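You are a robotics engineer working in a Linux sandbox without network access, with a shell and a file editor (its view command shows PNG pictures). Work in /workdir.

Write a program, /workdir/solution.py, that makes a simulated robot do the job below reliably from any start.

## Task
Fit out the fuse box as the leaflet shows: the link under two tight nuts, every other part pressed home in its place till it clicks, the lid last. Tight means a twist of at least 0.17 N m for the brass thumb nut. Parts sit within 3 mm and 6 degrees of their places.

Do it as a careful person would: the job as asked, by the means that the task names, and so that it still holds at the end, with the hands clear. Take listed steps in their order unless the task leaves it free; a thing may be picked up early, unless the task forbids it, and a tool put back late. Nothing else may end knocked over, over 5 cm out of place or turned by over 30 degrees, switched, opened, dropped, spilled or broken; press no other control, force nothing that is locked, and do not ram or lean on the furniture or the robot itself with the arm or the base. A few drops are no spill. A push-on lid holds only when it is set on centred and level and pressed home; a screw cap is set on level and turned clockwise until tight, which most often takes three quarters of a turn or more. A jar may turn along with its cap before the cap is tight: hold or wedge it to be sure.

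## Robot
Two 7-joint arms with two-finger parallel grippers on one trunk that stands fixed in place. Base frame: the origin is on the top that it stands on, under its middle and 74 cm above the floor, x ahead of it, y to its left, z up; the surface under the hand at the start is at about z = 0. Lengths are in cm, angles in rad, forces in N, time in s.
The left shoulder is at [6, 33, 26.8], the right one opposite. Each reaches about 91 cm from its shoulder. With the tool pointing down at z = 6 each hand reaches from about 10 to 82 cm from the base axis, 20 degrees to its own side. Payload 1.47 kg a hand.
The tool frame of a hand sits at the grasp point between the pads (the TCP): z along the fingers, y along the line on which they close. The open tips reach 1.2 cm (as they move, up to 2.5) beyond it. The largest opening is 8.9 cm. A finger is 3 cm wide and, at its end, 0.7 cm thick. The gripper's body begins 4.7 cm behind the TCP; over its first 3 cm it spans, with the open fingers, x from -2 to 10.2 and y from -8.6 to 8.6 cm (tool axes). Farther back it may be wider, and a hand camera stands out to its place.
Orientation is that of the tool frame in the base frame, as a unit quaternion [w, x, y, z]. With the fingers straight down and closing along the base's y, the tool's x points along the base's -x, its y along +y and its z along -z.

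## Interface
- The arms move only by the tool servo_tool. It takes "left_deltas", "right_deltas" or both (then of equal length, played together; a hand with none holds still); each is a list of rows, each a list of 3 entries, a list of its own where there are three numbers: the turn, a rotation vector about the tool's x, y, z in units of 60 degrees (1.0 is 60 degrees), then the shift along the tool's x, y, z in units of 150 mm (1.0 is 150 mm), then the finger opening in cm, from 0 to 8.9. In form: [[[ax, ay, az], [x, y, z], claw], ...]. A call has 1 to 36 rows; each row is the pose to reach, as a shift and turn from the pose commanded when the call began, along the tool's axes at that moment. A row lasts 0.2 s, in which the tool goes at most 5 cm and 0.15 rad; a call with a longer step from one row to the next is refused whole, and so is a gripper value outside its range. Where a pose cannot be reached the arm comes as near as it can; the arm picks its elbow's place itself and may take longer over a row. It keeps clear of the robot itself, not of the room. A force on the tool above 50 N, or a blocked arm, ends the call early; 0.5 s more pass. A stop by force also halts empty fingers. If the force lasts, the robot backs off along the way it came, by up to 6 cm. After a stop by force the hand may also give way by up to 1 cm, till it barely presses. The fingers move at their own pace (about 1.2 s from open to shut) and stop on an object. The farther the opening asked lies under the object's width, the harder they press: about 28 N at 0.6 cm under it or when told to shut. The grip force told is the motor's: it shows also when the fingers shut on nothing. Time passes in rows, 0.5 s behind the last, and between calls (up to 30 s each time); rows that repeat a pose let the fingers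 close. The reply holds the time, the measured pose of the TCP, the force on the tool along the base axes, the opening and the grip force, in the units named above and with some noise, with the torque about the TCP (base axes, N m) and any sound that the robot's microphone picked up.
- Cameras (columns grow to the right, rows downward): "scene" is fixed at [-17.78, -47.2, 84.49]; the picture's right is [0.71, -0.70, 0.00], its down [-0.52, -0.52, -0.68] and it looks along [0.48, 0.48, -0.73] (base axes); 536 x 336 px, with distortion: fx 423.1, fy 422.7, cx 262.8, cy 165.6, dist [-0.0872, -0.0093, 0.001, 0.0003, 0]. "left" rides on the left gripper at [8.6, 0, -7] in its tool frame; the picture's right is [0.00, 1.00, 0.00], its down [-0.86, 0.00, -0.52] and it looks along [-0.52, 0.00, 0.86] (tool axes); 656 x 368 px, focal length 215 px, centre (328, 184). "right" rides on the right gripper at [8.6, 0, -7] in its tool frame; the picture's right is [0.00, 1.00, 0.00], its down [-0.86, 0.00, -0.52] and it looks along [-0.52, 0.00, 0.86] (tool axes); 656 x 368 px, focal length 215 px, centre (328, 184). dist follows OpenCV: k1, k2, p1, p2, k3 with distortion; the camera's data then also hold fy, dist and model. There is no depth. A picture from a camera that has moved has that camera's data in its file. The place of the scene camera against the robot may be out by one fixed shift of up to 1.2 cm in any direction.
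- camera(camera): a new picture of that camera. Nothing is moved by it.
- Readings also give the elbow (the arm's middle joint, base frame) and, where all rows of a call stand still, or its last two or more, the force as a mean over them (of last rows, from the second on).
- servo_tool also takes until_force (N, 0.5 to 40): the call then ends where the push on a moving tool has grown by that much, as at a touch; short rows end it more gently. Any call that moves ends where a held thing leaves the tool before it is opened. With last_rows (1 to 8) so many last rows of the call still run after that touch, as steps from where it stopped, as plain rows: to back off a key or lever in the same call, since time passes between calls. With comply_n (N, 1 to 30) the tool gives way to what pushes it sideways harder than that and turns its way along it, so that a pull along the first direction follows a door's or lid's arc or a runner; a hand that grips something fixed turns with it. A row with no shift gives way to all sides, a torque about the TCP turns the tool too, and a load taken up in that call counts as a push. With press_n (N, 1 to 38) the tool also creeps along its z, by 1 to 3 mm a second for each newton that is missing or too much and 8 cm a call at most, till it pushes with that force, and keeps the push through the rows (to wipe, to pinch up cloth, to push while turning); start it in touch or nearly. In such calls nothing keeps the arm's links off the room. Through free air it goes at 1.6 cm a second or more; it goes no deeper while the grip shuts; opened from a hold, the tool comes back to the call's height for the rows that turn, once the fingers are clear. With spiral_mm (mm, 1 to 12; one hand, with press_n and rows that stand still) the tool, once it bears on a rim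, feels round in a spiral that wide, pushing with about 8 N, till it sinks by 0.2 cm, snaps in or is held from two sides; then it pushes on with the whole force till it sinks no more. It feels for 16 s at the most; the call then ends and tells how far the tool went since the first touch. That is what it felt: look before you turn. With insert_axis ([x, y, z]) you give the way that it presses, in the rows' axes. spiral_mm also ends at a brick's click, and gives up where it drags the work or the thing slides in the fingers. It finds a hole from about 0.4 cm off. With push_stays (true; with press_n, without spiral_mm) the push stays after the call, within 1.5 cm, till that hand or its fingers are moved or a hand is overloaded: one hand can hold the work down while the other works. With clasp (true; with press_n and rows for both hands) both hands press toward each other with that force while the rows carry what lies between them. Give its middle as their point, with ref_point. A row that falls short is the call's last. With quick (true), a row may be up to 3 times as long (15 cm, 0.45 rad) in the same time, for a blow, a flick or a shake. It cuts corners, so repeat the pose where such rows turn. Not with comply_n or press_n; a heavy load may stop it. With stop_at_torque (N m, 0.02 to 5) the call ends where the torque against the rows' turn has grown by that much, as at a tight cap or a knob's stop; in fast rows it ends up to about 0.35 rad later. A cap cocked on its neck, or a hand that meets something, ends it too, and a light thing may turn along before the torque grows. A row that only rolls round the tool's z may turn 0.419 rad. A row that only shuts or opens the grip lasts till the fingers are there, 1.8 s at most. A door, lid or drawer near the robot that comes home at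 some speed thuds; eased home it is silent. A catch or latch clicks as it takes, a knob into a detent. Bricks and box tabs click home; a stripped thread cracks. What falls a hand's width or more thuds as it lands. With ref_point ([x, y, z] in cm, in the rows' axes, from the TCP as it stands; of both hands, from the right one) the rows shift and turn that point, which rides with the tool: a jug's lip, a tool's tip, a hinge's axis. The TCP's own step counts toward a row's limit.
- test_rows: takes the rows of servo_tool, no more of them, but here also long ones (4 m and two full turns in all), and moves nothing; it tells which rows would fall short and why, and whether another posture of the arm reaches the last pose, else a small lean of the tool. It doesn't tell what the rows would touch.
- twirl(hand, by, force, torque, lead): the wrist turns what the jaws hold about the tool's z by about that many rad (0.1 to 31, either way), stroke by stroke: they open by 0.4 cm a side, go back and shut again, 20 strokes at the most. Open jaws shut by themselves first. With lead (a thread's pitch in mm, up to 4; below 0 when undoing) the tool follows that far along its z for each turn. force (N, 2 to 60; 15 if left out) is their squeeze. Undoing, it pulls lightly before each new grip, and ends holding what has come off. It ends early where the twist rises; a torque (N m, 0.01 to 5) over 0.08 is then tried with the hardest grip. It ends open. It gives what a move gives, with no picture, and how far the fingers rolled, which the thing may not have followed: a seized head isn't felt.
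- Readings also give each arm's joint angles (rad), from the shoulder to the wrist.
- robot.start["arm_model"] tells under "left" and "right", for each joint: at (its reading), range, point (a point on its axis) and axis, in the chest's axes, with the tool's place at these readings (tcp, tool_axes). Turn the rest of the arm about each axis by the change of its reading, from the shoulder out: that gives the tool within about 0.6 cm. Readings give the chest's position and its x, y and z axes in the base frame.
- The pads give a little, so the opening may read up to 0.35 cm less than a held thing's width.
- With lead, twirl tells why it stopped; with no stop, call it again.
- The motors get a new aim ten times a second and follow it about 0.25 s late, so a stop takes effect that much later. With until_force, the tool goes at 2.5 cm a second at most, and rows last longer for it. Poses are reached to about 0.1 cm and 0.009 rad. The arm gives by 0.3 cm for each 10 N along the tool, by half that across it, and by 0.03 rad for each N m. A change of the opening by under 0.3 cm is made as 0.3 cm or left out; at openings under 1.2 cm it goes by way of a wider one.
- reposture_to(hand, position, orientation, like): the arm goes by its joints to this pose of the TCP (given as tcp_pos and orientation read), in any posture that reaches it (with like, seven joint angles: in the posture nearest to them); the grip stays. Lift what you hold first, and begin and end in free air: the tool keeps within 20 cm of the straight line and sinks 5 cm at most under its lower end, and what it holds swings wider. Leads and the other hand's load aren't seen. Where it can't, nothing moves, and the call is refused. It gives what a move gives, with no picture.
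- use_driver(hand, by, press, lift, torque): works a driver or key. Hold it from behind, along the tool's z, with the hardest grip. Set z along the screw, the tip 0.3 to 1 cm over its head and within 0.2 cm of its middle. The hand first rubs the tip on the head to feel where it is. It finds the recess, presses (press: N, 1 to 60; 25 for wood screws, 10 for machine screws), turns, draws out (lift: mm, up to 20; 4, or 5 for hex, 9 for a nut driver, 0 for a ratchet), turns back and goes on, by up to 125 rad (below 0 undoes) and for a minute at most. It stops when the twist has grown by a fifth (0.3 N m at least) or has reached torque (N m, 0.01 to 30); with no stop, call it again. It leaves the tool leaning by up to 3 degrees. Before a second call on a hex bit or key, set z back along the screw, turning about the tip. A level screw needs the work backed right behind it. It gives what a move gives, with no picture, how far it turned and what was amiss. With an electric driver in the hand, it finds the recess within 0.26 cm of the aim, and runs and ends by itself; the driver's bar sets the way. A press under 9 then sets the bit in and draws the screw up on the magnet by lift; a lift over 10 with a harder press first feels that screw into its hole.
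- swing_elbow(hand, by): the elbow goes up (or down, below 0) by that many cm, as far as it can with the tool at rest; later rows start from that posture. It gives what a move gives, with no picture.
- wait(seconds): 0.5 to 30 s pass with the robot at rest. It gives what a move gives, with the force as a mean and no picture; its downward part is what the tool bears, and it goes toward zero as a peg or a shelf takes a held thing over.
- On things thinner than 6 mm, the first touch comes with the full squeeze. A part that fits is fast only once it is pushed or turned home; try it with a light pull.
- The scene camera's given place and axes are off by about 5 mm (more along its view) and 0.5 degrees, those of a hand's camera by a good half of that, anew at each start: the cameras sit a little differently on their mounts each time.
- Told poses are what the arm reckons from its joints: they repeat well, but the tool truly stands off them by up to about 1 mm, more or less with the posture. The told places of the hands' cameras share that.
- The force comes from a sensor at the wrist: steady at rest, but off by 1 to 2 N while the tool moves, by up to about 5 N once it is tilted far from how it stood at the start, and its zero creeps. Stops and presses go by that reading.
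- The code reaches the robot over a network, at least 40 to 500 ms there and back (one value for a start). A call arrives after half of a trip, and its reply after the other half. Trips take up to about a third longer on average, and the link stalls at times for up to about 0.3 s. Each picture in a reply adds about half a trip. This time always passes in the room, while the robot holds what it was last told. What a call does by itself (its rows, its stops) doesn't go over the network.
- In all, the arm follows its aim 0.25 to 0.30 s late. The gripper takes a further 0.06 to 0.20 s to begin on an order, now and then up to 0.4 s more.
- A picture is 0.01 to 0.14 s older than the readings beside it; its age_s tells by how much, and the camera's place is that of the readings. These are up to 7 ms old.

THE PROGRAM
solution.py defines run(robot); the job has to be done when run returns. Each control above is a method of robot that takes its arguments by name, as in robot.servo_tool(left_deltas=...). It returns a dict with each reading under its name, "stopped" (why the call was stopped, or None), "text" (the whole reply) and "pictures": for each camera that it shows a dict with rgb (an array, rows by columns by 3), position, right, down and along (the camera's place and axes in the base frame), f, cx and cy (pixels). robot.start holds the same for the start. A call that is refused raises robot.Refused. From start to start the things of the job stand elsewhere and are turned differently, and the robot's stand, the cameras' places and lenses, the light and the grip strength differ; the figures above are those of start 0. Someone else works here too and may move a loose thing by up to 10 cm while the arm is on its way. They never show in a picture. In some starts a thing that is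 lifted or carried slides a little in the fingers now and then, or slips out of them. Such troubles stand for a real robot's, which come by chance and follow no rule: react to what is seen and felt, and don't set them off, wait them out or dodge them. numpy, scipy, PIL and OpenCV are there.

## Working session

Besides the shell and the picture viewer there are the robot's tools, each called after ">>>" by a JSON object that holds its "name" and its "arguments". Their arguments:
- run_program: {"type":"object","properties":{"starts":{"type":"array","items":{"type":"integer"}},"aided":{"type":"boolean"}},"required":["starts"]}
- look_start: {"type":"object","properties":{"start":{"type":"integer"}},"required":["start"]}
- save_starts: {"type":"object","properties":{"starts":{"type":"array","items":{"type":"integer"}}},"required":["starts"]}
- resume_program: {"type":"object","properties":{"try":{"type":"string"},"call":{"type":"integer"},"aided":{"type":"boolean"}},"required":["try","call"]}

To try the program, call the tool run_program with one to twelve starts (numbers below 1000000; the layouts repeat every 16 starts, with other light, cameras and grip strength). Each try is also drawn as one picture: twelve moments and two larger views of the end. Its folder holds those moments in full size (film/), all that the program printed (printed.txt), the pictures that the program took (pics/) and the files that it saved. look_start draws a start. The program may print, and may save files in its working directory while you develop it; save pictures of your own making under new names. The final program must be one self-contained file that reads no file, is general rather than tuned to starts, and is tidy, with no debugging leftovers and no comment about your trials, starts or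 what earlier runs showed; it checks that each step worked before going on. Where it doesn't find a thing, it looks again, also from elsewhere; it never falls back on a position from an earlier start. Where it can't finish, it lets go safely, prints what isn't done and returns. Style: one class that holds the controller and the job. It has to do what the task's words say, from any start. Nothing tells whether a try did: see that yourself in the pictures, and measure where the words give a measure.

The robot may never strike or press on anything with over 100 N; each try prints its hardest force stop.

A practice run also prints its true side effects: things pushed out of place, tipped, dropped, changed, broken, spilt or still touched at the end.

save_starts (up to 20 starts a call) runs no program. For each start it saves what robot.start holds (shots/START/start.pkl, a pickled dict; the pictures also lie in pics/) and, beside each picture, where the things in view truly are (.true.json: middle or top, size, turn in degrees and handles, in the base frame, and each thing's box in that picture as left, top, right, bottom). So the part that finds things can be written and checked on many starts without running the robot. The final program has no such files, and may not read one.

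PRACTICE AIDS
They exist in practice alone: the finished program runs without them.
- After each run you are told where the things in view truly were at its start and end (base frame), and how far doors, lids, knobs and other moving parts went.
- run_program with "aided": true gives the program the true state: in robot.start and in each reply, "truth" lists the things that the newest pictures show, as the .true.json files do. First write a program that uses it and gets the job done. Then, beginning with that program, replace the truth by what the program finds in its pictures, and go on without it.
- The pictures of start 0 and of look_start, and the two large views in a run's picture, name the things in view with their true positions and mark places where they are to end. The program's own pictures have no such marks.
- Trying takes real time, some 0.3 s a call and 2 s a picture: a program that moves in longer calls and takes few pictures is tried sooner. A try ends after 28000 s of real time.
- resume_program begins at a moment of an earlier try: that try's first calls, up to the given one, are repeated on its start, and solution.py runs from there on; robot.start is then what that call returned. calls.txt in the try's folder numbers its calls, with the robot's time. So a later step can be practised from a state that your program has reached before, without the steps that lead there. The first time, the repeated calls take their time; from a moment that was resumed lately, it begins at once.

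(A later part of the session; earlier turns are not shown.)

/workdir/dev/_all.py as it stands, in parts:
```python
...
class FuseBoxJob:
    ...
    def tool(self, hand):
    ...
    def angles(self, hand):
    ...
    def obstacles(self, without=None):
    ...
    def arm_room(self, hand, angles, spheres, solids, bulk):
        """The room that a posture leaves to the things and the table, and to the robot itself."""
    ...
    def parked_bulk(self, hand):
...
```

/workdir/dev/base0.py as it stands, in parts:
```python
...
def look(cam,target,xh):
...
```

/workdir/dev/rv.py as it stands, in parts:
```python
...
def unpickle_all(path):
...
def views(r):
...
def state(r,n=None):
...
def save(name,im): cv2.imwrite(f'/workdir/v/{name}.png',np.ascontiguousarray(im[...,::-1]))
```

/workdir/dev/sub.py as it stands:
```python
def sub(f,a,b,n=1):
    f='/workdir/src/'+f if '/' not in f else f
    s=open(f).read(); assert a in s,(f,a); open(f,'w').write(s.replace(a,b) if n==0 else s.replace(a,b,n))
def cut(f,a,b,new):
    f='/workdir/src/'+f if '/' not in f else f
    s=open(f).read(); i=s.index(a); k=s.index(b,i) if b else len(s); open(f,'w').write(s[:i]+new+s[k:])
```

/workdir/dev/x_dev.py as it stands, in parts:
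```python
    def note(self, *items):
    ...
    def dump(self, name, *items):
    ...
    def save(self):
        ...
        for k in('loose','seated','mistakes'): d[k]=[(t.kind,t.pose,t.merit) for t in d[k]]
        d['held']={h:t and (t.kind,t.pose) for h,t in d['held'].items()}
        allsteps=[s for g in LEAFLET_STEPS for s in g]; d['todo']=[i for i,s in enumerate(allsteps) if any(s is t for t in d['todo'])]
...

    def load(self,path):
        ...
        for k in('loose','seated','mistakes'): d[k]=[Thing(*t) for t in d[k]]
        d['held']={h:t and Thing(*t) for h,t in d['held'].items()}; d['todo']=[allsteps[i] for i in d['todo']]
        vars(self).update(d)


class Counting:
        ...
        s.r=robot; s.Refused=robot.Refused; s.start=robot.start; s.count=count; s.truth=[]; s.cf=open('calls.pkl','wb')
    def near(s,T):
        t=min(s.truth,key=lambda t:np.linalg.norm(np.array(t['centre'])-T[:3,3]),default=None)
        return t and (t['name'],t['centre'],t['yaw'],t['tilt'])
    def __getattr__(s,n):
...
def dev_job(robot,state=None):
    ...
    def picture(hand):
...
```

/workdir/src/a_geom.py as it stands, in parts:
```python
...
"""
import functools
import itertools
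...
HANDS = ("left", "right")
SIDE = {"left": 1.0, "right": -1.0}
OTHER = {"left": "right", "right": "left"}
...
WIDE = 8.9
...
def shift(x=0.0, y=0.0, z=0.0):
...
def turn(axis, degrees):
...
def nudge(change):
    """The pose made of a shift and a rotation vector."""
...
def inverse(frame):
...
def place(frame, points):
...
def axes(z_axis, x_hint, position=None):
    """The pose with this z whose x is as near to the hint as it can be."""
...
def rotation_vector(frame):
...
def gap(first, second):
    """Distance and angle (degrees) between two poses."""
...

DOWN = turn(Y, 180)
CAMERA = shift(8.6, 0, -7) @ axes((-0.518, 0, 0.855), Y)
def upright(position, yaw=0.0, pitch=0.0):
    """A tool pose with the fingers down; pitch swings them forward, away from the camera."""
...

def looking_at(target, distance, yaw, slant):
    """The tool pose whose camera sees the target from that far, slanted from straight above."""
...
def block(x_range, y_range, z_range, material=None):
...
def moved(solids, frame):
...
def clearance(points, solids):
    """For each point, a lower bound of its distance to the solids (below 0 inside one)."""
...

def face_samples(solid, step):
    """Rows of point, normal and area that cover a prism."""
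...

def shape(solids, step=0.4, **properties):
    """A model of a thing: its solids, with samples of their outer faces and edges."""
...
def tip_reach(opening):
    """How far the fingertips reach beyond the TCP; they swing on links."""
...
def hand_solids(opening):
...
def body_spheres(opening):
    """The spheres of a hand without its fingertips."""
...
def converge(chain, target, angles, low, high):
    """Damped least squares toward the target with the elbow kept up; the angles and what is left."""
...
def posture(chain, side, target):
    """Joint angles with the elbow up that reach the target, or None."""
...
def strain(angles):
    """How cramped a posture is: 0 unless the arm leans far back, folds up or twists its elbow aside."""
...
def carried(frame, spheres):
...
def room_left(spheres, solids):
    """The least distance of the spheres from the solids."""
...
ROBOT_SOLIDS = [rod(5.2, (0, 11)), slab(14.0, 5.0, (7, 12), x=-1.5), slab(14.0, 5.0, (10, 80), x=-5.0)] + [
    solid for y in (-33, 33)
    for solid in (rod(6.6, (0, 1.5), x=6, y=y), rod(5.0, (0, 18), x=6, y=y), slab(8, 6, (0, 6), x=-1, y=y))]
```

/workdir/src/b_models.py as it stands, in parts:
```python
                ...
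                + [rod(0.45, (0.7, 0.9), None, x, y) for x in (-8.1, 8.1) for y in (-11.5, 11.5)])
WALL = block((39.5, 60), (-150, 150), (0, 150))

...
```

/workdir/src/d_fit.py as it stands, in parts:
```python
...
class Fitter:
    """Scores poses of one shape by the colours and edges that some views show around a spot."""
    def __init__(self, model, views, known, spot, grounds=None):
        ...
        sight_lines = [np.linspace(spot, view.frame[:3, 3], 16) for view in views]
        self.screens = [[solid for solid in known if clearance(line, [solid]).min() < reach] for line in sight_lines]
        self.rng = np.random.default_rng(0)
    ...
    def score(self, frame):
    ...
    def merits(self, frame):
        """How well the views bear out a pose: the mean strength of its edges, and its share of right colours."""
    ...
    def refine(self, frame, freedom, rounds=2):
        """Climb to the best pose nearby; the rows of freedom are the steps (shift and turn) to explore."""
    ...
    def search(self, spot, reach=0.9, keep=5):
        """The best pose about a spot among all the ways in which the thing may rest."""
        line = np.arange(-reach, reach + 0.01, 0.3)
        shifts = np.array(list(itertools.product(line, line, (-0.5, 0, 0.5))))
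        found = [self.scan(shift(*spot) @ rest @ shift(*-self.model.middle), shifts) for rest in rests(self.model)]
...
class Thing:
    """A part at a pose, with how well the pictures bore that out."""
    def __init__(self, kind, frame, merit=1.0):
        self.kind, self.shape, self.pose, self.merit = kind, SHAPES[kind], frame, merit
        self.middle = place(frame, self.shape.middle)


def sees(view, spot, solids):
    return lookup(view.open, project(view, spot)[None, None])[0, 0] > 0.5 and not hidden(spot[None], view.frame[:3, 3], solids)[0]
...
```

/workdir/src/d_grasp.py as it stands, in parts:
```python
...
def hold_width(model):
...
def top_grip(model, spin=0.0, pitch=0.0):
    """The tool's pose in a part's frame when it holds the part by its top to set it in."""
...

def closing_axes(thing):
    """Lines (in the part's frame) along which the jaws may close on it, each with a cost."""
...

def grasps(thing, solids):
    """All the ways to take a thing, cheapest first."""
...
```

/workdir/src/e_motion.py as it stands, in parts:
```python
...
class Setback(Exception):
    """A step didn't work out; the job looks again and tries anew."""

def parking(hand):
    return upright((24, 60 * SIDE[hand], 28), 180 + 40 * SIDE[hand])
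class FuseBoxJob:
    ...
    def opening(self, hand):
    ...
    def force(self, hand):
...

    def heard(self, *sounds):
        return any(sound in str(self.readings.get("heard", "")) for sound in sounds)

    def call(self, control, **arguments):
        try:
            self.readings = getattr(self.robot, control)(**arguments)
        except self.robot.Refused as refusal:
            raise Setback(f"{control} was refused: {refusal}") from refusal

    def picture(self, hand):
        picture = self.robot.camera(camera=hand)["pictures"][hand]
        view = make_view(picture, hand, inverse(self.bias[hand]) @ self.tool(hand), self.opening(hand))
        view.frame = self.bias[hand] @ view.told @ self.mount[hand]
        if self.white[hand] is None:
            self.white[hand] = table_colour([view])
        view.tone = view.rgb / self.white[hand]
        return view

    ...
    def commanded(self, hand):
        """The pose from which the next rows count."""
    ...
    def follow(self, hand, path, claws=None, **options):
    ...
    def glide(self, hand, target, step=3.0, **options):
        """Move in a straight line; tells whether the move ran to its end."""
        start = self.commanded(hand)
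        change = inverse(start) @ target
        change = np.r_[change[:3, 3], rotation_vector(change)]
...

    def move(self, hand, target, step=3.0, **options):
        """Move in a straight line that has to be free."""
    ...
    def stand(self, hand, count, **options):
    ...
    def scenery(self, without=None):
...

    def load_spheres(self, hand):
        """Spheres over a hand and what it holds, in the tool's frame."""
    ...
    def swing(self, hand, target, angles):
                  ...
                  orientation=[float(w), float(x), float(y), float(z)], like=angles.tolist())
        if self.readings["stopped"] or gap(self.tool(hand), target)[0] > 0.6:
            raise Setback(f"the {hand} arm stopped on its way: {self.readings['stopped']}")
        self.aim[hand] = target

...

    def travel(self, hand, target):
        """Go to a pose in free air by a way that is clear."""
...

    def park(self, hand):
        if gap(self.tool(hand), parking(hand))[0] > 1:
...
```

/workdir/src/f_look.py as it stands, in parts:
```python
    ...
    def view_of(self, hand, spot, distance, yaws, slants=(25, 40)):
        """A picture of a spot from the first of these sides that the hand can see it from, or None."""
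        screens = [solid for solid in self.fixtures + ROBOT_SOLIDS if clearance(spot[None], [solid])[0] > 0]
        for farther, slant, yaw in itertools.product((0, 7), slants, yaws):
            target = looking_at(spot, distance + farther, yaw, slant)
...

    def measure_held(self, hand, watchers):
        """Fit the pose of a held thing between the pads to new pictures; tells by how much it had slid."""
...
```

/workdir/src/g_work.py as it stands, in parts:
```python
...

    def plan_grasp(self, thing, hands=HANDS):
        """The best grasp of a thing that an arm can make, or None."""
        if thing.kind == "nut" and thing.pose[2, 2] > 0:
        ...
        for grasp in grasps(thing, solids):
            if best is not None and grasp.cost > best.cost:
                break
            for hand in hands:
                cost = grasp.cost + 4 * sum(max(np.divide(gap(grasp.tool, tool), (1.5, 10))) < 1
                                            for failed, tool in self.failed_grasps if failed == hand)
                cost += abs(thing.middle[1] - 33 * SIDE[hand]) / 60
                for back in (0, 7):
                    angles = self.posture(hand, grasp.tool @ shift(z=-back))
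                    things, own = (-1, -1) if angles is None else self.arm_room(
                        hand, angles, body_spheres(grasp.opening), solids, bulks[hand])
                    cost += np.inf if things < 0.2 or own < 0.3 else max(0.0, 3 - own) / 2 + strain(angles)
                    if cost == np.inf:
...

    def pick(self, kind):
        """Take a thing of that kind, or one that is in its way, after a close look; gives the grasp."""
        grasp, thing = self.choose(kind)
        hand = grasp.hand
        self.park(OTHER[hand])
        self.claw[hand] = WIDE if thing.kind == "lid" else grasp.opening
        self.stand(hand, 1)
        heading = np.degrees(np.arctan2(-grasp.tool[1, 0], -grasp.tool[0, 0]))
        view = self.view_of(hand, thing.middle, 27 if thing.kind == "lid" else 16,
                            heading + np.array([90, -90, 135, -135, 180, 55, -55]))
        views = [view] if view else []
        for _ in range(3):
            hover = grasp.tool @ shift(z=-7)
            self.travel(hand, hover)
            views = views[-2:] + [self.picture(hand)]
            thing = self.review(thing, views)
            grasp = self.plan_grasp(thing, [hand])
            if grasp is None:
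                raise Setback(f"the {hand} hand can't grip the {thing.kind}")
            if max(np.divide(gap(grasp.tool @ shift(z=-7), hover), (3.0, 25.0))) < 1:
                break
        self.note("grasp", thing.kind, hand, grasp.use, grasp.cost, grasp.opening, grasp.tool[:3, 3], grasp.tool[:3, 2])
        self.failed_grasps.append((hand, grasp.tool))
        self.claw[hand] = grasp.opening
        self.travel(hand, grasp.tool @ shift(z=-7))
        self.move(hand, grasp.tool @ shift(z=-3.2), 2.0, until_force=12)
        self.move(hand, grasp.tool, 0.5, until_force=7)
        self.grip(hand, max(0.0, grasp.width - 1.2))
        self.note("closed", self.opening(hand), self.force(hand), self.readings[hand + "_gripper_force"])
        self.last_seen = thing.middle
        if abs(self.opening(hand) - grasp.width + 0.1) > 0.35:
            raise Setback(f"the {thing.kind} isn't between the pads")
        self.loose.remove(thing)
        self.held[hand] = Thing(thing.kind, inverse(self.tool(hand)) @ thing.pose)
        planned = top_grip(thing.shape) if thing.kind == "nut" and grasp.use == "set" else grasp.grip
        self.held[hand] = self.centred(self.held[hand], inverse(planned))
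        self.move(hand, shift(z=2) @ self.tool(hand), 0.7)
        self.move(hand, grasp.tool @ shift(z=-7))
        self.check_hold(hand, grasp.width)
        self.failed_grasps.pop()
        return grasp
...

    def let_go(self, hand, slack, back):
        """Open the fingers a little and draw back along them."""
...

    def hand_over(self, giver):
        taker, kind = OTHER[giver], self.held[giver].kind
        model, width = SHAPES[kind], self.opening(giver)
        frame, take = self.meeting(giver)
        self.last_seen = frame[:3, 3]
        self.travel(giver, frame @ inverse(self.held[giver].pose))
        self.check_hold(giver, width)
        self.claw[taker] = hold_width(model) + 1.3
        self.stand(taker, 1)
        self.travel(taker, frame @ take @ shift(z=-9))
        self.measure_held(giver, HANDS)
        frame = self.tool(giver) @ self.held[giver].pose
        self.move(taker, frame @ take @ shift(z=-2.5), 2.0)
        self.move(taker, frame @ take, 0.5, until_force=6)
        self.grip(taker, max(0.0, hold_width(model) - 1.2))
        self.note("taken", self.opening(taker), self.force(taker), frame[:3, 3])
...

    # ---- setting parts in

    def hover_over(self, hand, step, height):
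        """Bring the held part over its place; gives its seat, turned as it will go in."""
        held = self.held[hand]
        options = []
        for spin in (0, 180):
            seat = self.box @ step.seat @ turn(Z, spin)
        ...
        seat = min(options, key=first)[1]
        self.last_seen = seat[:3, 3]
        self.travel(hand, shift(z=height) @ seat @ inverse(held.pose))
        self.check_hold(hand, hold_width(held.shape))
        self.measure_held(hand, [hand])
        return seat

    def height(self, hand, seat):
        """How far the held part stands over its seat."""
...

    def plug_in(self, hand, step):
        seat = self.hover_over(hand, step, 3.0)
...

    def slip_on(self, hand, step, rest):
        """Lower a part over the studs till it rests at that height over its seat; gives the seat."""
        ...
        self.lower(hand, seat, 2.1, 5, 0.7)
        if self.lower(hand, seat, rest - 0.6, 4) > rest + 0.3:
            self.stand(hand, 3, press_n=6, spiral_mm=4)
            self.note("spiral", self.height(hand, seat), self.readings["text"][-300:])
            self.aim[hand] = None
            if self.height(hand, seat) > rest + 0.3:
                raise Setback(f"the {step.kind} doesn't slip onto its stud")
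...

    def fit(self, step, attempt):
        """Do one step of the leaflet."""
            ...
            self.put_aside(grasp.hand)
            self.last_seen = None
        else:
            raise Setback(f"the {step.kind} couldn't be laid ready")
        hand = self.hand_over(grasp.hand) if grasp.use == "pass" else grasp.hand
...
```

>>> {"name": "resume_program", "arguments": {"try": "014_start0", "call": 69, "aided": true}}

```text
start 0: the program crashed; ended at 374 s after 84 calls; force stops 0; side effects: none; picture: runs/020_start0/film.png
truly, at the start (base frame, cm): copper link middle [18.3, 30.5, 0.8], turned -32.0 degrees; brass thumb nut middle [29.8, 21.4, 0.8], turned -161.0 degrees; brass thumb nut middle [26.3, 45.8, 0.8], turned -143.0 degrees; brown relay middle [36.9, -38.3, 1.4], turned -52.0 degrees; white relay middle [49.0, -8.0, 1.4], turned -95.0 degrees; round flasher middle [18.2, -20.5, 1.4], turned -172.0 degrees; black relay middle [53.7, -25.0, 1.4], turned -124.0 degrees; purple relay middle [51.0, 4.8, 1.4], turned -80.0 degrees; red fuse middle [37.5, -31.3, 0.5], turned 98.0 degrees; yellow fuse middle [15.6, -12.3, 0.5], turned -18.0 degrees; green fuse middle [20.5, -5.8, 0.5], turned -5.0 degrees; blue fuse middle [49.7, -15.7, 0.5], turned 91.0 degrees; orange fuse middle [17.8, 6.5, 0.5], turned -134.0 degrees; green fuse middle [44.9, 1.6, 1.0], turned 0.0 degrees; yellow fuse middle [13.6, -3.4, 0.5], turned -142.0 degrees; red fuse middle [62.9, -24.5, 0.5], turned -133.0 degrees
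truly, at the end (base frame, cm): copper link middle [32.8, -4.4, 5.4], turned 90.0 degrees; brass thumb nut middle [29.8, 21.4, 0.8], turned -161.0 degrees; brass thumb nut middle [26.3, 45.8, 0.8], turned -143.0 degrees; brown relay middle [39.8, 11.0, 4.4], turned 90.0 degrees; white relay middle [39.8, 7.0, 4.4], turned 90.0 degrees; round flasher middle [18.2, -20.5, 1.4], turned -172.0 degrees; black relay middle [53.7, -25.0, 1.4], turned -124.0 degrees; purple relay middle [51.0, 4.8, 1.4], turned -80.0 degrees; red fuse middle [37.5, -31.3, 0.5], turned 98.0 degrees; yellow fuse middle [15.6, -12.3, 0.5], turned -18.0 degrees; green fuse middle [20.5, -5.8, 0.5], turned -5.0 degrees; blue fuse middle [49.7, -15.7, 0.5], turned 91.0 degrees; orange fuse middle [17.8, 6.5, 0.5], turned -134.0 degrees; green fuse middle [44.9, 1.6, 1.0], turned 0.0 degrees; orange fuse middle [19.8, -42.1, 0.5], turned 125.0 degrees; yellow fuse middle [13.6, -3.4, 0.5], turned -142.0 degrees
Traceback (most recent call last):
  File "solution.py", line 1107, in call
    self.readings = getattr(self.robot, control)(**arguments)
                    ~~~~~~~~~~~~~~~~~~~~~~~~~~~~^^^^^^^^^^^^^
  File "solution.py", line 1757, in f
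    try: r=getattr(s.r,n)(**k)
           ~~~~~~~~~~~~~~^^^^^
Refused: it found no way there; nothing moved

The above exception was the direct cause of the following exception:

Traceback (most recent call last):
  File "solution.py", line 1787, in run
    j.fit(step,0); j.save()
    ~~~~~^^^^^^^^
  File "solution.py", line 1705, in fit
    grasp = self.pick(step.kind)
  File "solution.py", line 1474, in pick
    self.travel(hand, hover)
    ~~~~~~~~~~~^^^^^^^^^^^^^
  File "solution.py", line 1254, in travel
    self.swing(hand, station, angles)
    ~~~~~~~~~~^^^^^^^^^^^^^^^^^^^^^^^
  File "solution.py", line 1214, in swing
    self.call("reposture_to", hand=hand, position=told[:3, 3].tolist(),
    ~~~~~~~~~^^^^^^^^^^^^^^^^^^^^^^^^^^^^^^^^^^^^^^^^^^^^^^^^^^^^^^^^^^
  File "solution.py", line 1109, in call
    raise Setback(f"{control} was refused: {refusal}") from refusal
<run_path>.Setback: reposture_to was refused: it found no way there; nothing moved
```

```bash
cd /workdir; cat runs/020*/log.txt | cut -c1-220
```

```text
[77 t199] review brown relay brown relay 0.31 0.31 [ 36.88 -38.29   1.38] [ 0.  1. -0.]
[77 t199] grasp brown relay right pass 1.09 3.95 [ 37.46 -39.04   2.6 ] [ 0.  0. -1.]
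[81 t209] closed 2.81 [0.  0.  0.4] 27.90
[89 t222] held brown relay ('left', 'right') 105.83 89.40 [0.31 0.89] [-0.01 -0.02  0.1 ] [-0.   -0.62  0.  ]
[92 t231] taken 2.81 [0.6 0.4 0.3] [20.95 -0.04 10.02]
[96 t234] held brown relay ('left', 'right') 114.43 98.64 [0.3  0.93] [-0.    0.02  0.11] [-0.   -0.48  0.  ]
[97 t234] held brown relay ['left'] 53.37 37.99 [0.3 0.9] [-0.1   0.01  0.25] [ 0.   -0.07 -0.  ]
[101 t248] held brown relay ['left'] 42.17 16.94 [0.26 0.97] [0.06 0.04 0.6 ] [-0.   3.2  0. ]
[102 t250] lower 6 1.55 [ 0.1  0.1 -0.1] None None
[103 t252] lower 6 1.33 [-0.1  0.1  0.7] None stopped in row 5 
[104 t252] STOPPED servo_tool stopped in row 3 (left hand): it sank and bears again, or is held from two sides; the commanded pose is now the measured one
[104 t259] spiral .92, -4.014]
the left tool went since the first touch: [-0.09, 0.42, -0.61]
chest position: [-0.0, 0.01, 26.81]
chest axes: [[1.0, 0.0, 0.0], [0.0, 1.0, 0.0], [0.0, 0.0, 1.0]]
stopped in row 3 (left hand): it sank and bears again, or is held from two sides; the commanded pose is now the measured one
[105 t262] lower 24 0.64 [-0.3 -0.3  0.7] None stopped in row 10
[106 t266] lower 33 0.09 [ 0.  -0.4 -0.9] snap stopped in row 17
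[116 t285] review white relay white relay 0.23 0.27 [48.99 -8.05  1.38] [0. 1. 0.]
[116 t285] grasp white relay right pass 1.42 3.95 [48.93 -8.98  2.6 ] [ 0. -0. -1.]
[120 t297] closed 2.81 [-0.1  0.   0.4] 27.70
[129 t312] held white relay ('left', 'right') 70.80 58.62 [0.29 0.72] [-0.03  0.01  0.12] [-0.   -0.49  0.  ]
[132 t320] taken 2.81 [1.6 0.3 0.2] [20.98 -0.07 10.05]
[136 t323] held white relay ('left', 'right') 72.33 45.96 [0.31 0.66] [-0.06  0.03  0.16] [ 0.    0.82 -0.  ]
[137 t323] held white relay ['left'] 25.18 7.88 [0.27 0.63] [-0.13 -0.    0.27] [ 0.   1.2 -0. ]
[141 t336] held white relay ['left'] 24.75 3.15 [0.29 0.6 ] [ 0.15 -0.02  0.12] [-0.    1.71 -0.  ]
[142 t339] lower 6 1.57 [ 0.2 -0.1  0. ] None None
[143 t341] lower 6 0.95 [ 0.2  0.2 -0.4] None stopped in row 5 
[144 t358] spiral 7, 2.384, 0.005, 1.286, -0.288]
right_elbow: [0.41, -24.31, 54.69]
left joints allow a turn about the tool's z of: [2.269, -4.014]
the left tool went since the first touch: [-0.03, 0.06, -0.45]
chest position: [-0.0, 0.01, 26.81]
chest axes: [[1.0, 0.0, 0.0001], [0.0, 1.0, 0.0], [-0.0001, 0.0, 1.0]]
[145 t362] lower 24 -0.04 [-0.6  0.6  0.4] snap stopped in row 13
[152 t374] REFUSED reposture_to it found no way there; nothing moved left [18.823057543978532, -21.054981436133342, 10.049231147935203]
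```

```bash
cd /workdir && cat > /tmp/a.py <<'E'
from rv import *
V=views('020'); ims=[]
for v in V:
    if v.n in (88,89,95,96,97,101,128,129,135,136,137,141):
        nm='brown relay' if v.n<110 else 'white relay'
        t=[t for t in v.truth if t['name']==nm]
        if t: print(v.n,v.hand,place(inverse(v.tool),t[0]['centre']),t[0]['yaw'],t[0]['tilt'])
        if v.n in(88,89,96,97,101,141): ims.append(cv2.resize(v.rgb[110:300,228:428],None,fx=1.1,fy=1.1,interpolation=cv2.INTER_CUBIC))
save('a',np.hstack(ims))
E
./py /tmp/a.py
```

```text
88 left [ 0.07   0.069 12.307] -63.0 52
89 right [-0.839 -0.055  1.196] -63.0 52
95 left [0.052 0.024 3.294] -63.0 52
96 right [-0.883 -0.014  7.28 ] -63.0 52
97 left [0.052 0.024 3.294] -63.0 52
101 left [0.225 0.065 3.48 ] 90.0 3
128 left [-0.058 -0.008 12.186] -63.0 53
129 right [-0.909 -0.001  1.198] -63.0 53
135 left [0.054 0.014 3.228] -63.0 53
136 right [-0.907  0.019  7.267] -63.0 53
137 left [0.054 0.014 3.228] -63.0 53
141 left [0.045 0.005 3.32 ] 90.0 0
```

View /workdir/v/a.png

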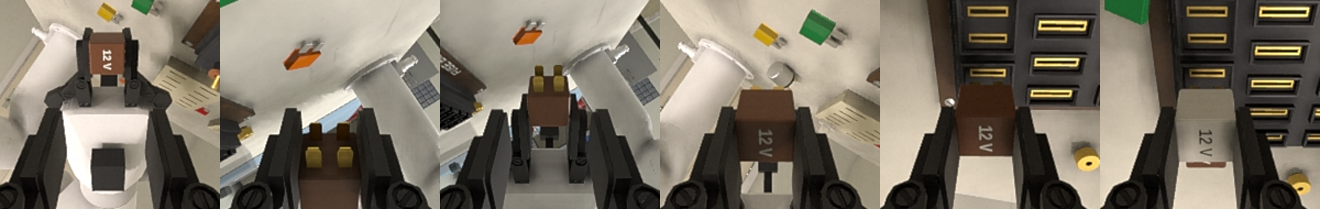

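```bash
cd /workdir && cat > /tmp/a.py <<'E'
from rv import *
j=state('020')
C=unpickle_all('runs/020_start0/calls.pkl')
for n,name,k,r,aim,b in C[-6:]:
    if 'left_tcp_pos' in r: print(n,name,r['left_tcp_pos'],r['left_joint angles'],r['right_tcp_pos']); j.readings=r
t=[t for t in j.loose if t.kind=='flasher'][0]
now=j.angles('left')
for hands in (['left'],['right']):
    g=j.plan_grasp(t,hands); h=g.hand; print(h,g.cost,g.use,g.tool[:3,3],g.tool[:3,2],g.tool[:3,0])
    for back in (0,7):
        T=g.tool@shift(z=-back); q=j.posture(h,T); print(q,strain(q),j.arm_room(h,q,body_spheres(4),j.obstacles(t),j.parked_bulk(OTHER[h])))
E
./py /tmp/a.py
```

```text
147 servo_tool [39.78, 7.02, 12.54] [0.492, 0.007, 0.164, 2.351, -0.002, 0.787, -0.915] [23.96, -59.95, 27.98]
148 servo_tool [39.78, 7.02, 12.52] [0.492, 0.009, 0.162, 2.349, -0.002, 0.789, -0.915] [23.96, -59.95, 27.98]
149 reposture_to [19.21, -19.63, 11.09] [1.307, 0.346, -0.012, 1.963, 0.143, 0.785, -1.178] [23.94, -59.97, 27.98]
150 servo_tool [19.06, -19.84, 8.07] [1.3, 0.403, 0.0, 1.977, 0.148, 0.714, -1.182] [23.96, -59.95, 27.98]
152 servo_tool [19.36, -19.63, 11.06] [1.29, 0.344, 0.002, 1.965, 0.138, 0.782, -1.176] [23.97, -59.95, 27.98]
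left 2.8635755698258545 pass [ 18.811 -20.993   3.032] [-0. -0. -1.] [ 0.695 -0.719 -0.   ]
[ 1.338  0.556  0.     1.886 -0.     0.699  0.536] 0.0 (np.float64(3.561220962370613), np.float64(3.009209978775761))
[ 1.338  0.428  0.     1.857 -0.     0.857  0.536] 0.0 (np.float64(9.580403597905786), np.float64(1.05489350061087))
right 6.287083386763199 pass [ 19.586 -21.795   2.991] [-0.283  0.292 -0.914] [ 0.635 -0.657 -0.407]
[-0.304 -0.527  0.781  3.079  0.989  0.949  0.374] 2.2528784084869002 (np.float64(2.191929080395248), np.float64(3.600439044215534))
[ 0.153 -0.677 -0.009  3.031  0.38   1.072  0.718] 0.8109367196963424 (np.float64(8.590336845566053), np.float64(6.804991173179485))
```

```bash
cd /workdir && ./py - <<'E'
from sub import *
# ---- motion
sub('e_motion.py','''def parking(hand):''','''class Refusal(Setback):
    """The robot didn't take a call; nothing has moved."""


def parking(hand):''')
cut('e_motion.py','''    def heard(self''','''    def picture(self''','''    def call(self, control, **arguments):
        """Use a control, note what was heard, and make sure that nothing held has been lost."""
        try:
            self.readings = getattr(self.robot, control)(**arguments)
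        except self.robot.Refused as refusal:
            raise Refusal(f"{control} was refused: {refusal}") from refusal
        self.clicked |= any(sound in str(self.readings.get("heard")) for sound in ("snap", "click"))
        for hand, held in self.held.items():
            if held and self.opening(hand) < held.width - 0.45:
                self.held[hand], self.aim[hand] = None, None
                self.last_seen = self.tool(hand)[:3, 3]
                raise Setback(f"the {held.kind} has left the {hand} hand")

''')
sub('e_motion.py','''        self.last_seen = None
''','''        self.last_seen = None
        self.clicked = False
''')
cut('e_motion.py','''    def travel(self''','''    def park(self''','''    def route(self, hand, target, refused):
        """A clear way to a pose as its name and its stations, or None; ways that were refused are left out."""
        here, now, chain = self.tool(hand), self.angles(hand), self.chains[hand]
        lifts = [station for station, _ in self.stations(hand, here) if station[2, 3] > here[2, 3] + 1]
        starts = [(here, now)] + [(lift, converge(chain, lift, now, chain.low, chain.high)[0])
                                  for lift in lifts or [shift(z=8) @ here]]
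        ends = self.stations(hand, target)
        hub = upright((32, 24 * SIDE[hand], 28), 135 * SIDE[hand])
        hubs = [(hub, self.posture(hand, hub))]
        ways = itertools.product(range(2), range(len(starts)), range(len(ends)))
        for detour, i, j in sorted(ways, key=lambda way: (way[0], sum(way))):
            stops = [starts[i], *hubs[:detour], ends[j]]
            if (detour, j) not in refused and all(
                    self.sweep_is_free(hand, one[1], two[1]) for one, two in zip(stops, stops[1:])):
                return (detour, j), stops
        return None

    def line_is_free(self, hand, target):
        """Whether the arm can go straight to a pose without coming nearer to things than at its ends."""
        here, angles, chain = self.tool(hand), self.angles(hand), self.chains[hand]
        spheres, solids, bulk = self.load_spheres(hand), self.obstacles(), self.bulk(OTHER[hand])
        rooms = []
        for frame in [here] + line(here, target, 2.0):
            angles, error = converge(chain, frame, angles, chain.low, chain.high)
            rooms.append(self.arm_room(hand, angles, spheres, solids, bulk) if error < 4e-3 else (-9, -9))
        return (np.min(rooms, axis=0) > np.clip(np.minimum(rooms[0], rooms[-1]) - 0.3, 0, (2.0, 0.3))).all()

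    def travel(self, hand, target):
        """Go to a pose in free air by a way that is clear."""
        refused = []
        while not within(self.tool(hand), target, 3.0, 25.0):
            route = self.route(hand, target, refused) if len(refused) < 3 else None
            if route is None:
                if not self.line_is_free(hand, target):
                    raise Setback(f"there is no clear way for the {hand} arm")
                break
            name, stops = route
            if not within(self.tool(hand), stops[0][0], 0.5, 5.0):
                self.move(hand, stops[0][0])
            try:
                for station, angles in stops[1:]:
                    self.swing(hand, station, angles)
                break
            except Refusal:
                refused.append(name)
        if not within(self.commanded(hand), target, 0.03, 0.3):
            self.move(hand, target)

''')
cut('e_motion.py','''        start = self.commanded(hand)
        change = inverse(start) @ target''','''    def move(self''','''        return self.follow(hand, line(self.commanded(hand), target, step), **options)

''')
sub('e_motion.py','''        self.aim[hand] = None
        self.call("reposture_to"''','''        self.call("reposture_to"''')
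sub('e_motion.py','''        if self.readings["stopped"] or gap(self.tool(hand), target)[0] > 0.6:
''','''        if self.readings["stopped"] or gap(self.tool(hand), target)[0] > 0.6:
            self.aim[hand] = None
''')
sub('a_geom.py','''DOWN = turn(Y, 180)''','''def within(first, second, distance, degrees):
    return max(np.divide(gap(first, second), (distance, degrees))) < 1


def line(start, end, step):
    """Poses at even steps on the straight way from one pose to another, as many as one call takes at most."""
    change = inverse(start) @ end
    change = np.r_[change[:3, 3], rotation_vector(change)]
    count = min(34, int(max(np.linalg.norm(change[:3]) / step, np.linalg.norm(change[3:]) / 0.13)) + 1)
    return [start @ nudge(change * i / count) for i in range(1, count + 1)]


DOWN = turn(Y, 180)''')
s=open('src/a_geom.py').read()
a=s.index('def face_samples'); b=s.index('def shape(')
import re
s=s[:a]+re.sub(r'\bline\b','spots',s[a:b])+s[b:]; open('src/a_geom.py','w').write(s)
sub('d_fit.py','''        line = np.arange(-reach, reach + 0.01, 0.3)
        shifts = np.array(list(itertools.product(line, line, (-0.5, 0, 0.5))))''','''        steps = np.arange(-reach, reach + 0.01, 0.3)
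        shifts = np.array(list(itertools.product(steps, steps, (-0.5, 0, 0.5))))''')
sub('d_fit.py','clearance(line, [solid]).min() < reach] for line in sight_lines]','clearance(ray, [solid]).min() < reach] for ray in sight_lines]')
s=open('src/d_grasp.py').read()
a=s.index('def closing_axes'); b=s.index('def grasps(')
s=s[:a]+re.sub(r'\bline\b','jaw',s[a:b])+s[b:]; open('src/d_grasp.py','w').write(s)
sub('d_fit.py','''def sees(view''','''class Held(Thing):
    """A part in a hand, posed in the tool's frame; use tells what the grip is good for: set, pass or move."""

    def __init__(self, kind, frame, width, use):
        super().__init__(kind, frame)
        self.width, self.use, self.setbacks = width, use, 0


def sees(view''')
sub('d_fit.py','''        self.middle = place(frame, self.shape.middle)
''','''
    @property
    def middle(self):
        return place(self.pose, self.shape.middle)
''')
# ---- looking
sub('f_look.py','''        screens = [solid for solid in self.fixtures + ROBOT_SOLIDS if clearance(spot[None], [solid])[0] > 0]
''','''        screens = self.fixtures + ROBOT_SOLIDS + self.hand_model(OTHER[hand])
        screens = [solid for solid in screens if clearance(spot[None], [solid])[0] > 0]
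''')
sub('e_motion.py','''    def load_spheres(self''','''    def hand_model(self, hand):
        return moved(hand_solids(self.opening(hand)), self.tool(hand))

    def load_spheres(self''')
cut('f_look.py','''    def measure_held(''',None,'''    def side_view(self, hand):
        """A picture by the other hand of what a hand holds, taken across the sight of its own camera, or None."""
        tool, model = self.tool(hand), self.held[hand].shape
        spot = place(tool @ self.held[hand].pose, (0, 0, model.size[2] - 0.6))
        yaws = sorted(heading(tool) + np.array([90, -90, 125, -125, 160, -160, 60, -60]),
                      key=lambda yaw: -np.cos(np.radians(yaw - 70 * SIDE[hand])))
        return self.view_of(OTHER[hand], spot, 18 + model.size.max() / 2, yaws, (60, 68, 50))

    def measure_held(self, hand, side_view):
        """Learn from a hand's own camera and a side view how its part sits between the pads."""
        held, tool = self.held[hand], self.tool(hand)
        views = [self.picture(hand), side_view]
        for view in views:
            view.open[:] = 1
        frame = tool @ held.pose
        known = self.scenery() + [solid for each in HANDS for solid in self.hand_model(each)[:8]]
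        fitter = Fitter(held.shape, views, known, place(frame, held.shape.middle))
        along, across, down = tool[:3, :3].T
        shifts = [np.r_[way, 0, 0, 0] for way in (0.2 * along, 0.04 * across, 0.2 * down)]
        turns = [np.r_[0, 0, 0, way] for way in [0.07 * across] + [0.12 * frame[:3, 2]] * (held.kind == "flasher")]
        found = max((fitter.refine(frame, np.array(shifts + turns) * scale, 3) for scale in (0.5, 1, 2, 2)), key=first)[1]
        change = inverse(tool @ shift(*held.middle)) @ found @ inverse(held.pose) @ shift(*held.middle)
        self.note("held", held.kind, fitter.score(found), fitter.score(frame), fitter.merits(found), change[:3, 3], np.degrees(rotation_vector(change)), self.robot.near(shift(*place(found, held.shape.middle)), tool, place(found, held.shape.middle)))
        self.dump("held", hand, held, views, known, tool)
        if np.prod(fitter.merits(found)) > 0.1:
            held.pose = inverse(tool) @ found

''')
sub('a_geom.py','''def looking_at(''','''def heading(tool):
    """The yaw with which upright gives a pose like this one."""
    return np.degrees(np.arctan2(-tool[0, 1], tool[1, 1]))


def looking_at(''')
# ---- work
sub('g_work.py','''cost = grasp.cost + 4 * sum(max(np.divide(gap(grasp.tool, tool), (1.5, 10))) < 1
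                                            for failed, tool in self.failed_grasps if failed == hand)''','''cost = grasp.cost + sum(0.5 * within(grasp.tool, tool, 3.0, 180) + 3 * within(grasp.tool, tool, 1.5, 10)
                                        for failed, tool in self.failed_grasps if failed == hand)''')
sub('g_work.py','max(0.0, 3 - own) / 2 + strain(angles)','1.5 * max(0.0, 2.5 - own) + strain(angles)')
cut('g_work.py','''    def pick(self''','''    def let_go(self''','''    def pick(self, kind):
        """Take a thing of that kind, or one that is in its way, after a close look."""
        grasp, thing = self.choose(kind)
        hand = grasp.hand
        self.park(OTHER[hand])
        self.failed_grasps.append((hand, grasp.tool))
        self.grip(hand, WIDE if thing.kind == "lid" else grasp.opening)
        view = self.view_of(hand, thing.middle, 27 if thing.kind == "lid" else 16,
                            heading(grasp.tool) + np.array([90, -90, 135, -135, 180, 55, -55]))
        views = [view] if view else []
        for _ in range(3):
            hover = grasp.tool @ shift(z=-7)
            self.travel(hand, hover)
            views = views[-2:] + [self.picture(hand)]
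            self.failed_grasps.pop()
            thing = self.review(thing, views)
            grasp = self.plan_grasp(thing, [hand], grasp.tool)
            if grasp is None:
                raise Setback(f"the {hand} hand can't grip the {thing.kind}")
            self.failed_grasps.append((hand, grasp.tool))
            if within(grasp.tool @ shift(z=-7), hover, 3.0, 25.0):
                break
        self.note("grasp", thing.kind, hand, grasp.use, grasp.cost, grasp.opening, grasp.tool[:3, 3], grasp.tool[:3, 2])
        self.claw[hand] = grasp.opening
        self.travel(hand, grasp.tool @ shift(z=-7))
        self.move(hand, grasp.tool @ shift(z=-3.2), 2.0, until_force=12)
        self.move(hand, grasp.tool, 0.5, until_force=7)
        planned = top_grip(thing.shape) if thing.kind == "nut" and grasp.use == "set" else grasp.grip
        self.take(hand, thing, planned, grasp.width, grasp.use if thing.kind == kind else "move")
        self.loose.remove(thing)
        self.follow(hand, line(grasp.tool, shift(z=2) @ grasp.tool, 0.7) + line(shift(z=2) @ grasp.tool, hover, 3.0))
        self.failed_grasps.pop()

    def take(self, hand, thing, grip, width, use):
        """Close the fingers on a thing; the pads centre and square it."""
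        self.grip(hand, max(0.0, width - 1.2))
        self.note("closed", self.opening(hand), self.force(hand), self.readings[hand + "_gripper_force"])
        if abs(self.opening(hand) - width) > 0.35:
            raise Setback(f"the {thing.kind} isn't between the pads of the {hand} hand")
        miss = place(inverse(self.tool(hand)), thing.middle) - place(inverse(grip), thing.shape.middle)
        self.held[hand] = Held(thing.kind, shift(*miss * (1, 0, 1)) @ inverse(grip), self.opening(hand), use)

''')
sub('g_work.py','''    def plan_grasp(self, thing, hands=HANDS):
        """The best grasp of a thing that an arm can make, or None."""''','''    def plan_grasp(self, thing, hands=HANDS, near=None):
        """The best grasp of a thing that an arm can make, or None; one near to a given tool pose is preferred."""''')
sub('g_work.py','''                cost += abs(thing.middle[1] - 33 * SIDE[hand]) / 60
''','''                cost += abs(thing.middle[1] - 33 * SIDE[hand]) / 60
                cost += 0.7 * (near is not None and not within(grasp.tool, near, 3.0, 25.0))
''')
sub('g_work.py','''            if best is not None and grasp.cost > best.cost:''','''            if best is not None and grasp.cost + 0.3 > best.cost:''')
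cut('g_work.py','''    def hand_over(self''','''    # ---- setting''','''    def hand_over(self, giver):
        taker, held = OTHER[giver], self.held[giver]
        self.park(taker)
        frame, grip = self.meeting(giver)
        self.travel(giver, frame @ inverse(held.pose))
        self.grip(taker, hold_width(held.shape) + 1.3)
        self.travel(taker, frame @ grip @ shift(z=-9))
        self.measure_held(giver, self.picture(taker))
        frame = self.tool(giver) @ held.pose
        self.move(taker, frame @ grip @ shift(z=-2.5), 2.0)
        self.move(taker, frame @ grip, 0.5, until_force=6)
        self.take(taker, Thing(held.kind, frame), grip, hold_width(held.shape), "set")
        self.let_go(giver, 1.2, 6)

''')
sub('g_work.py','''        held = self.held[hand]
        options = []''','''        held = self.held[hand]
        self.park(OTHER[hand])
        options = []''')
sub('g_work.py','''        self.last_seen = seat[:3, 3]
        self.travel(hand, shift(z=height) @ seat @ inverse(held.pose))
        self.check_hold(hand, hold_width(held.shape))
        self.measure_held(hand, [hand])
        return seat''','''        self.travel(hand, shift(z=height) @ seat @ inverse(held.pose))
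        view = self.side_view(hand)
        if view is not None:
            self.measure_held(hand, view)
        return seat''')
cut('g_work.py','''    def plug_in(self''','''    def slip_on(''','''    def feel_for_hole(self, hand, seat, force):
        self.stand(hand, 3, press_n=force, spiral_mm=4)
        self.aim[hand] = None
        self.note("spiral", self.height(hand, seat), self.readings["text"].split("first touch")[-1][:30], self.readings.get("heard"))
        return self.height(hand, seat)

    def press(self, hand, target, force):
        """Push straight down toward a tool pose, starting from where the hand stands."""
        here = self.commanded(hand)
        self.glide(hand, shift(z=target[2, 3] - here[2, 3]) @ here, 0.13, until_force=force)

    def plug_in(self, hand, step):
        """Find the socket with the part's pins, and push the part home till it clicks."""
        seat = self.hover_over(hand, step, 5.0 if step.kind == "lid" else 3.0)
        self.clicked = False
        self.lower(hand, seat, 1.8, 6, 0.7)
        if self.lower(hand, seat, 0.2, 12) > 0.8 and self.feel_for_hole(hand, seat, 10) > 0.8:
            raise Setback(f"the {step.kind} doesn't go into its place")
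        if not self.clicked:
            self.press(hand, shift(z=-1.6) @ seat @ inverse(self.held[hand].pose), 29)
        self.note("pressed", self.height(hand, seat), self.readings.get("heard"), self.clicked)
        if self.clicked:
            self.let_go(hand, 0.7, 5)
        else:
            self.push_home(hand, step, seat)

    def push_home(self, hand, step, seat):
        """Let go of a part that stands in its socket, and push on its top with the fingers shut."""
        top = axes(-Z, self.tool(hand)[:3, 0], seat[:3, 3] + tip_reach(0.0) * Z)
        self.let_go(hand, 0.7, 3)
        self.last_seen = seat[:3, 3]
        self.grip(hand, 0.0)
        self.move(hand, shift(z=1.5) @ top)
        self.press(hand, shift(z=-2.0) @ top, 38)
        self.note("pushed", self.tool(hand)[2, 3] - top[2, 3], self.readings.get("heard"))
        self.move(hand, shift(z=5) @ top)
        if not self.clicked:
            raise Setback(f"the {step.kind} didn't click home")

''')
cut('g_work.py','''        if self.lower(hand, seat, rest - 0.6, 4) > rest + 0.3:''','''        return seat

    def lay_link''','''        if self.lower(hand, seat, rest - 0.6, 4) > rest + 0.3 and self.feel_for_hole(hand, seat, 6) > rest + 0.3:
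            raise Setback(f"the {step.kind} doesn't slip onto its stud")
''')
cut('g_work.py','''    def fit(self''',None,'''    # ---- the steps in their order

    def advance(self, step, setbacks):
        """Make the next move toward a step; tells whether the step is done."""
        hand = next((hand for hand in HANDS if self.held[hand]), None)
        if hand is None:
            if self.last_seen is not None or not any(thing.kind == step.kind for thing in self.loose):
                self.search(step.kind, setbacks)
            self.pick(step.kind)
        elif self.held[hand].use == "move" or self.held[hand].setbacks > 2:
            self.put_aside(hand)
        elif self.held[hand].use == "pass":
            self.hand_over(hand)
        else:
            {"link": self.lay_link, "nut": self.screw_on}.get(step.kind, self.plug_in)(hand, step)
            return True
        return False

    def recover(self):
        """After a setback, draw the empty hands back from things and lift what is held."""
        for hand in sorted(HANDS, key=lambda hand: self.held[hand] is not None):
            self.aim[hand] = None
            tool = self.tool(hand)
            low = room_left(carried(tool, self.load_spheres(hand)), self.obstacles() + [TABLE]) < 3
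            if self.held[hand]:
                self.held[hand].setbacks += 1
                if low:
                    self.glide(hand, shift(z=4) @ tool, 1.0)
            elif low or gap(tool, self.tool(OTHER[hand]))[0] < 8:
                self.grip(hand, min(WIDE, self.opening(hand) + 0.8 * (self.opening(hand) > self.claw[hand] + 0.2)))
                self.glide(hand, tool @ shift(z=-6), 1.5)

    def fit(self, step):
        """Do one step of the leaflet; tells whether it got done."""
        setbacks = 0
        for _ in range(30):
            try:
                if self.advance(step, setbacks):
                    self.seated.append(Thing(step.kind, self.box @ step.seat))
                    self.todo = [other for other in self.todo if other is not step]
                    self.last_seen = None
                    return True
            except Setback as setback:
                print(f"Setback: {setback}.")
                self.note("SETBACK", setback)
                setbacks += 1
                with contextlib.suppress(Setback):
                    self.recover()
                if setbacks > 9:
                    break
        return False
''')
sub('a_geom.py','import functools','import contextlib\nimport functools')
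sub('b_models.py','WALL = block(','TABLE = block((-50, 150), (-150, 150), (-5, 0))\nWALL = block(')
s=open('dev/x_dev.py').read()
s=s.replace("def near(s,T):","def near(s,T,tool=None,p=None):").replace("        return t and (t['name'],t['centre'],t['yaw'],t['tilt'])","""        if tool is not None: return t and ('err',((p-t['centre'])@tool[:3,:3]).round(2).tolist(),t['tilt'])
        return t and (t['name'],t['centre'],t['yaw'],t['tilt'])""")
s=s.replace("d['held']={h:t and (t.kind,t.pose) for h,t in d['held'].items()}","d['held']={h:t and (t.kind,t.pose,t.width,t.use) for h,t in d['held'].items()}").replace("t and Thing(*t) for h,t","t and Held(*t) for h,t")
open('dev/x_dev.py','w').write(s)
E
cat > dev/x_run.py <<'E'


def run(robot):
    j=dev_job(robot,'/workdir/runs/014_start0/state_0069.pkl')
    j.todo=j.todo[2:]
    for step in j.todo[:]:
        ok=j.fit(step); j.save()
        if not ok: j.note('FAILED',step.kind); break
E
./mk dev/x_dev.py dev/x_run.py; python3 -m pyflakes solution.py 2>/dev/null | head
```

```text
1891 solution.py
```

>>> {"name": "resume_program", "arguments": {"try": "014_start0", "call": 69, "aided": true}}

```text
start 0: the program ran to its end; ended at 1179 s after 430 calls; force stops 0; side effects: fb relay brown is still touched; picture: runs/021_start0/film.png
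truly, at the start (base frame, cm): copper link middle [18.3, 30.5, 0.8], turned -32.0 degrees; brass thumb nut middle [29.8, 21.4, 0.8], turned -161.0 degrees; brass thumb nut middle [26.3, 45.8, 0.8], turned -143.0 degrees; brown relay middle [36.9, -38.3, 1.4], turned -52.0 degrees; white relay middle [49.0, -8.0, 1.4], turned -95.0 degrees; round flasher middle [18.2, -20.5, 1.4], turned -172.0 degrees; black relay middle [53.7, -25.0, 1.4], turned -124.0 degrees; purple relay middle [51.0, 4.8, 1.4], turned -80.0 degrees; red fuse middle [37.5, -31.3, 0.5], turned 98.0 degrees; yellow fuse middle [15.6, -12.3, 0.5], turned -18.0 degrees; green fuse middle [20.5, -5.8, 0.5], turned -5.0 degrees; blue fuse middle [49.7, -15.7, 0.5], turned 91.0 degrees; orange fuse middle [17.8, 6.5, 0.5], turned -134.0 degrees; green fuse middle [44.9, 1.6, 1.0], turned 0.0 degrees; yellow fuse middle [13.6, -3.4, 0.5], turned -142.0 degrees; red fuse middle [62.9, -24.5, 0.5], turned -133.0 degrees
truly, at the end (base frame, cm): copper link middle [32.8, -4.4, 5.4], turned 90.0 degrees; brass thumb nut middle [29.8, 21.4, 0.8], turned -161.0 degrees; brass thumb nut middle [26.3, 45.8, 0.8], turned -143.0 degrees; brown relay middle [39.9, 11.2, 9.1], turned 179.0 degrees; white relay middle [49.0, -8.0, 1.4], turned -95.0 degrees; black relay middle [53.7, -25.0, 1.4], turned -124.0 degrees; purple relay middle [51.0, 4.8, 1.4], turned -80.0 degrees; red fuse middle [37.5, -31.3, 0.5], turned 98.0 degrees; green fuse middle [20.5, -5.8, 0.5], turned -5.0 degrees; blue fuse middle [49.7, -15.7, 0.5], turned 91.0 degrees; orange fuse middle [17.8, 6.5, 0.5], turned -134.0 degrees; green fuse middle [44.9, 1.6, 1.0], turned 0.0 degrees; orange fuse middle [19.8, -42.1, 0.5], turned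 125.0 degrees; yellow fuse middle [13.6, -3.4, 0.5], turned -142.0 degrees; red fuse middle [62.9, -24.5, 0.5], turned -133.0 degrees; blue fuse middle [39.0, -17.9, 0.5], turned 39.0 degrees
Setback: the left hand didn't get to its place: None.
Setback: the brown relay didn't click home.
Setback: the left hand didn't get to its place: None.
Setback: the brown relay didn't click home.
Setback: the left hand didn't get to its place: None.
Setback: the brown relay didn't click home.
Setback: the left hand didn't get to its place: None.
Setback: the left hand didn't get to its place: None.
Setback: the brown relay doesn't go into its place.
Setback: the brown relay doesn't go into its place.
```

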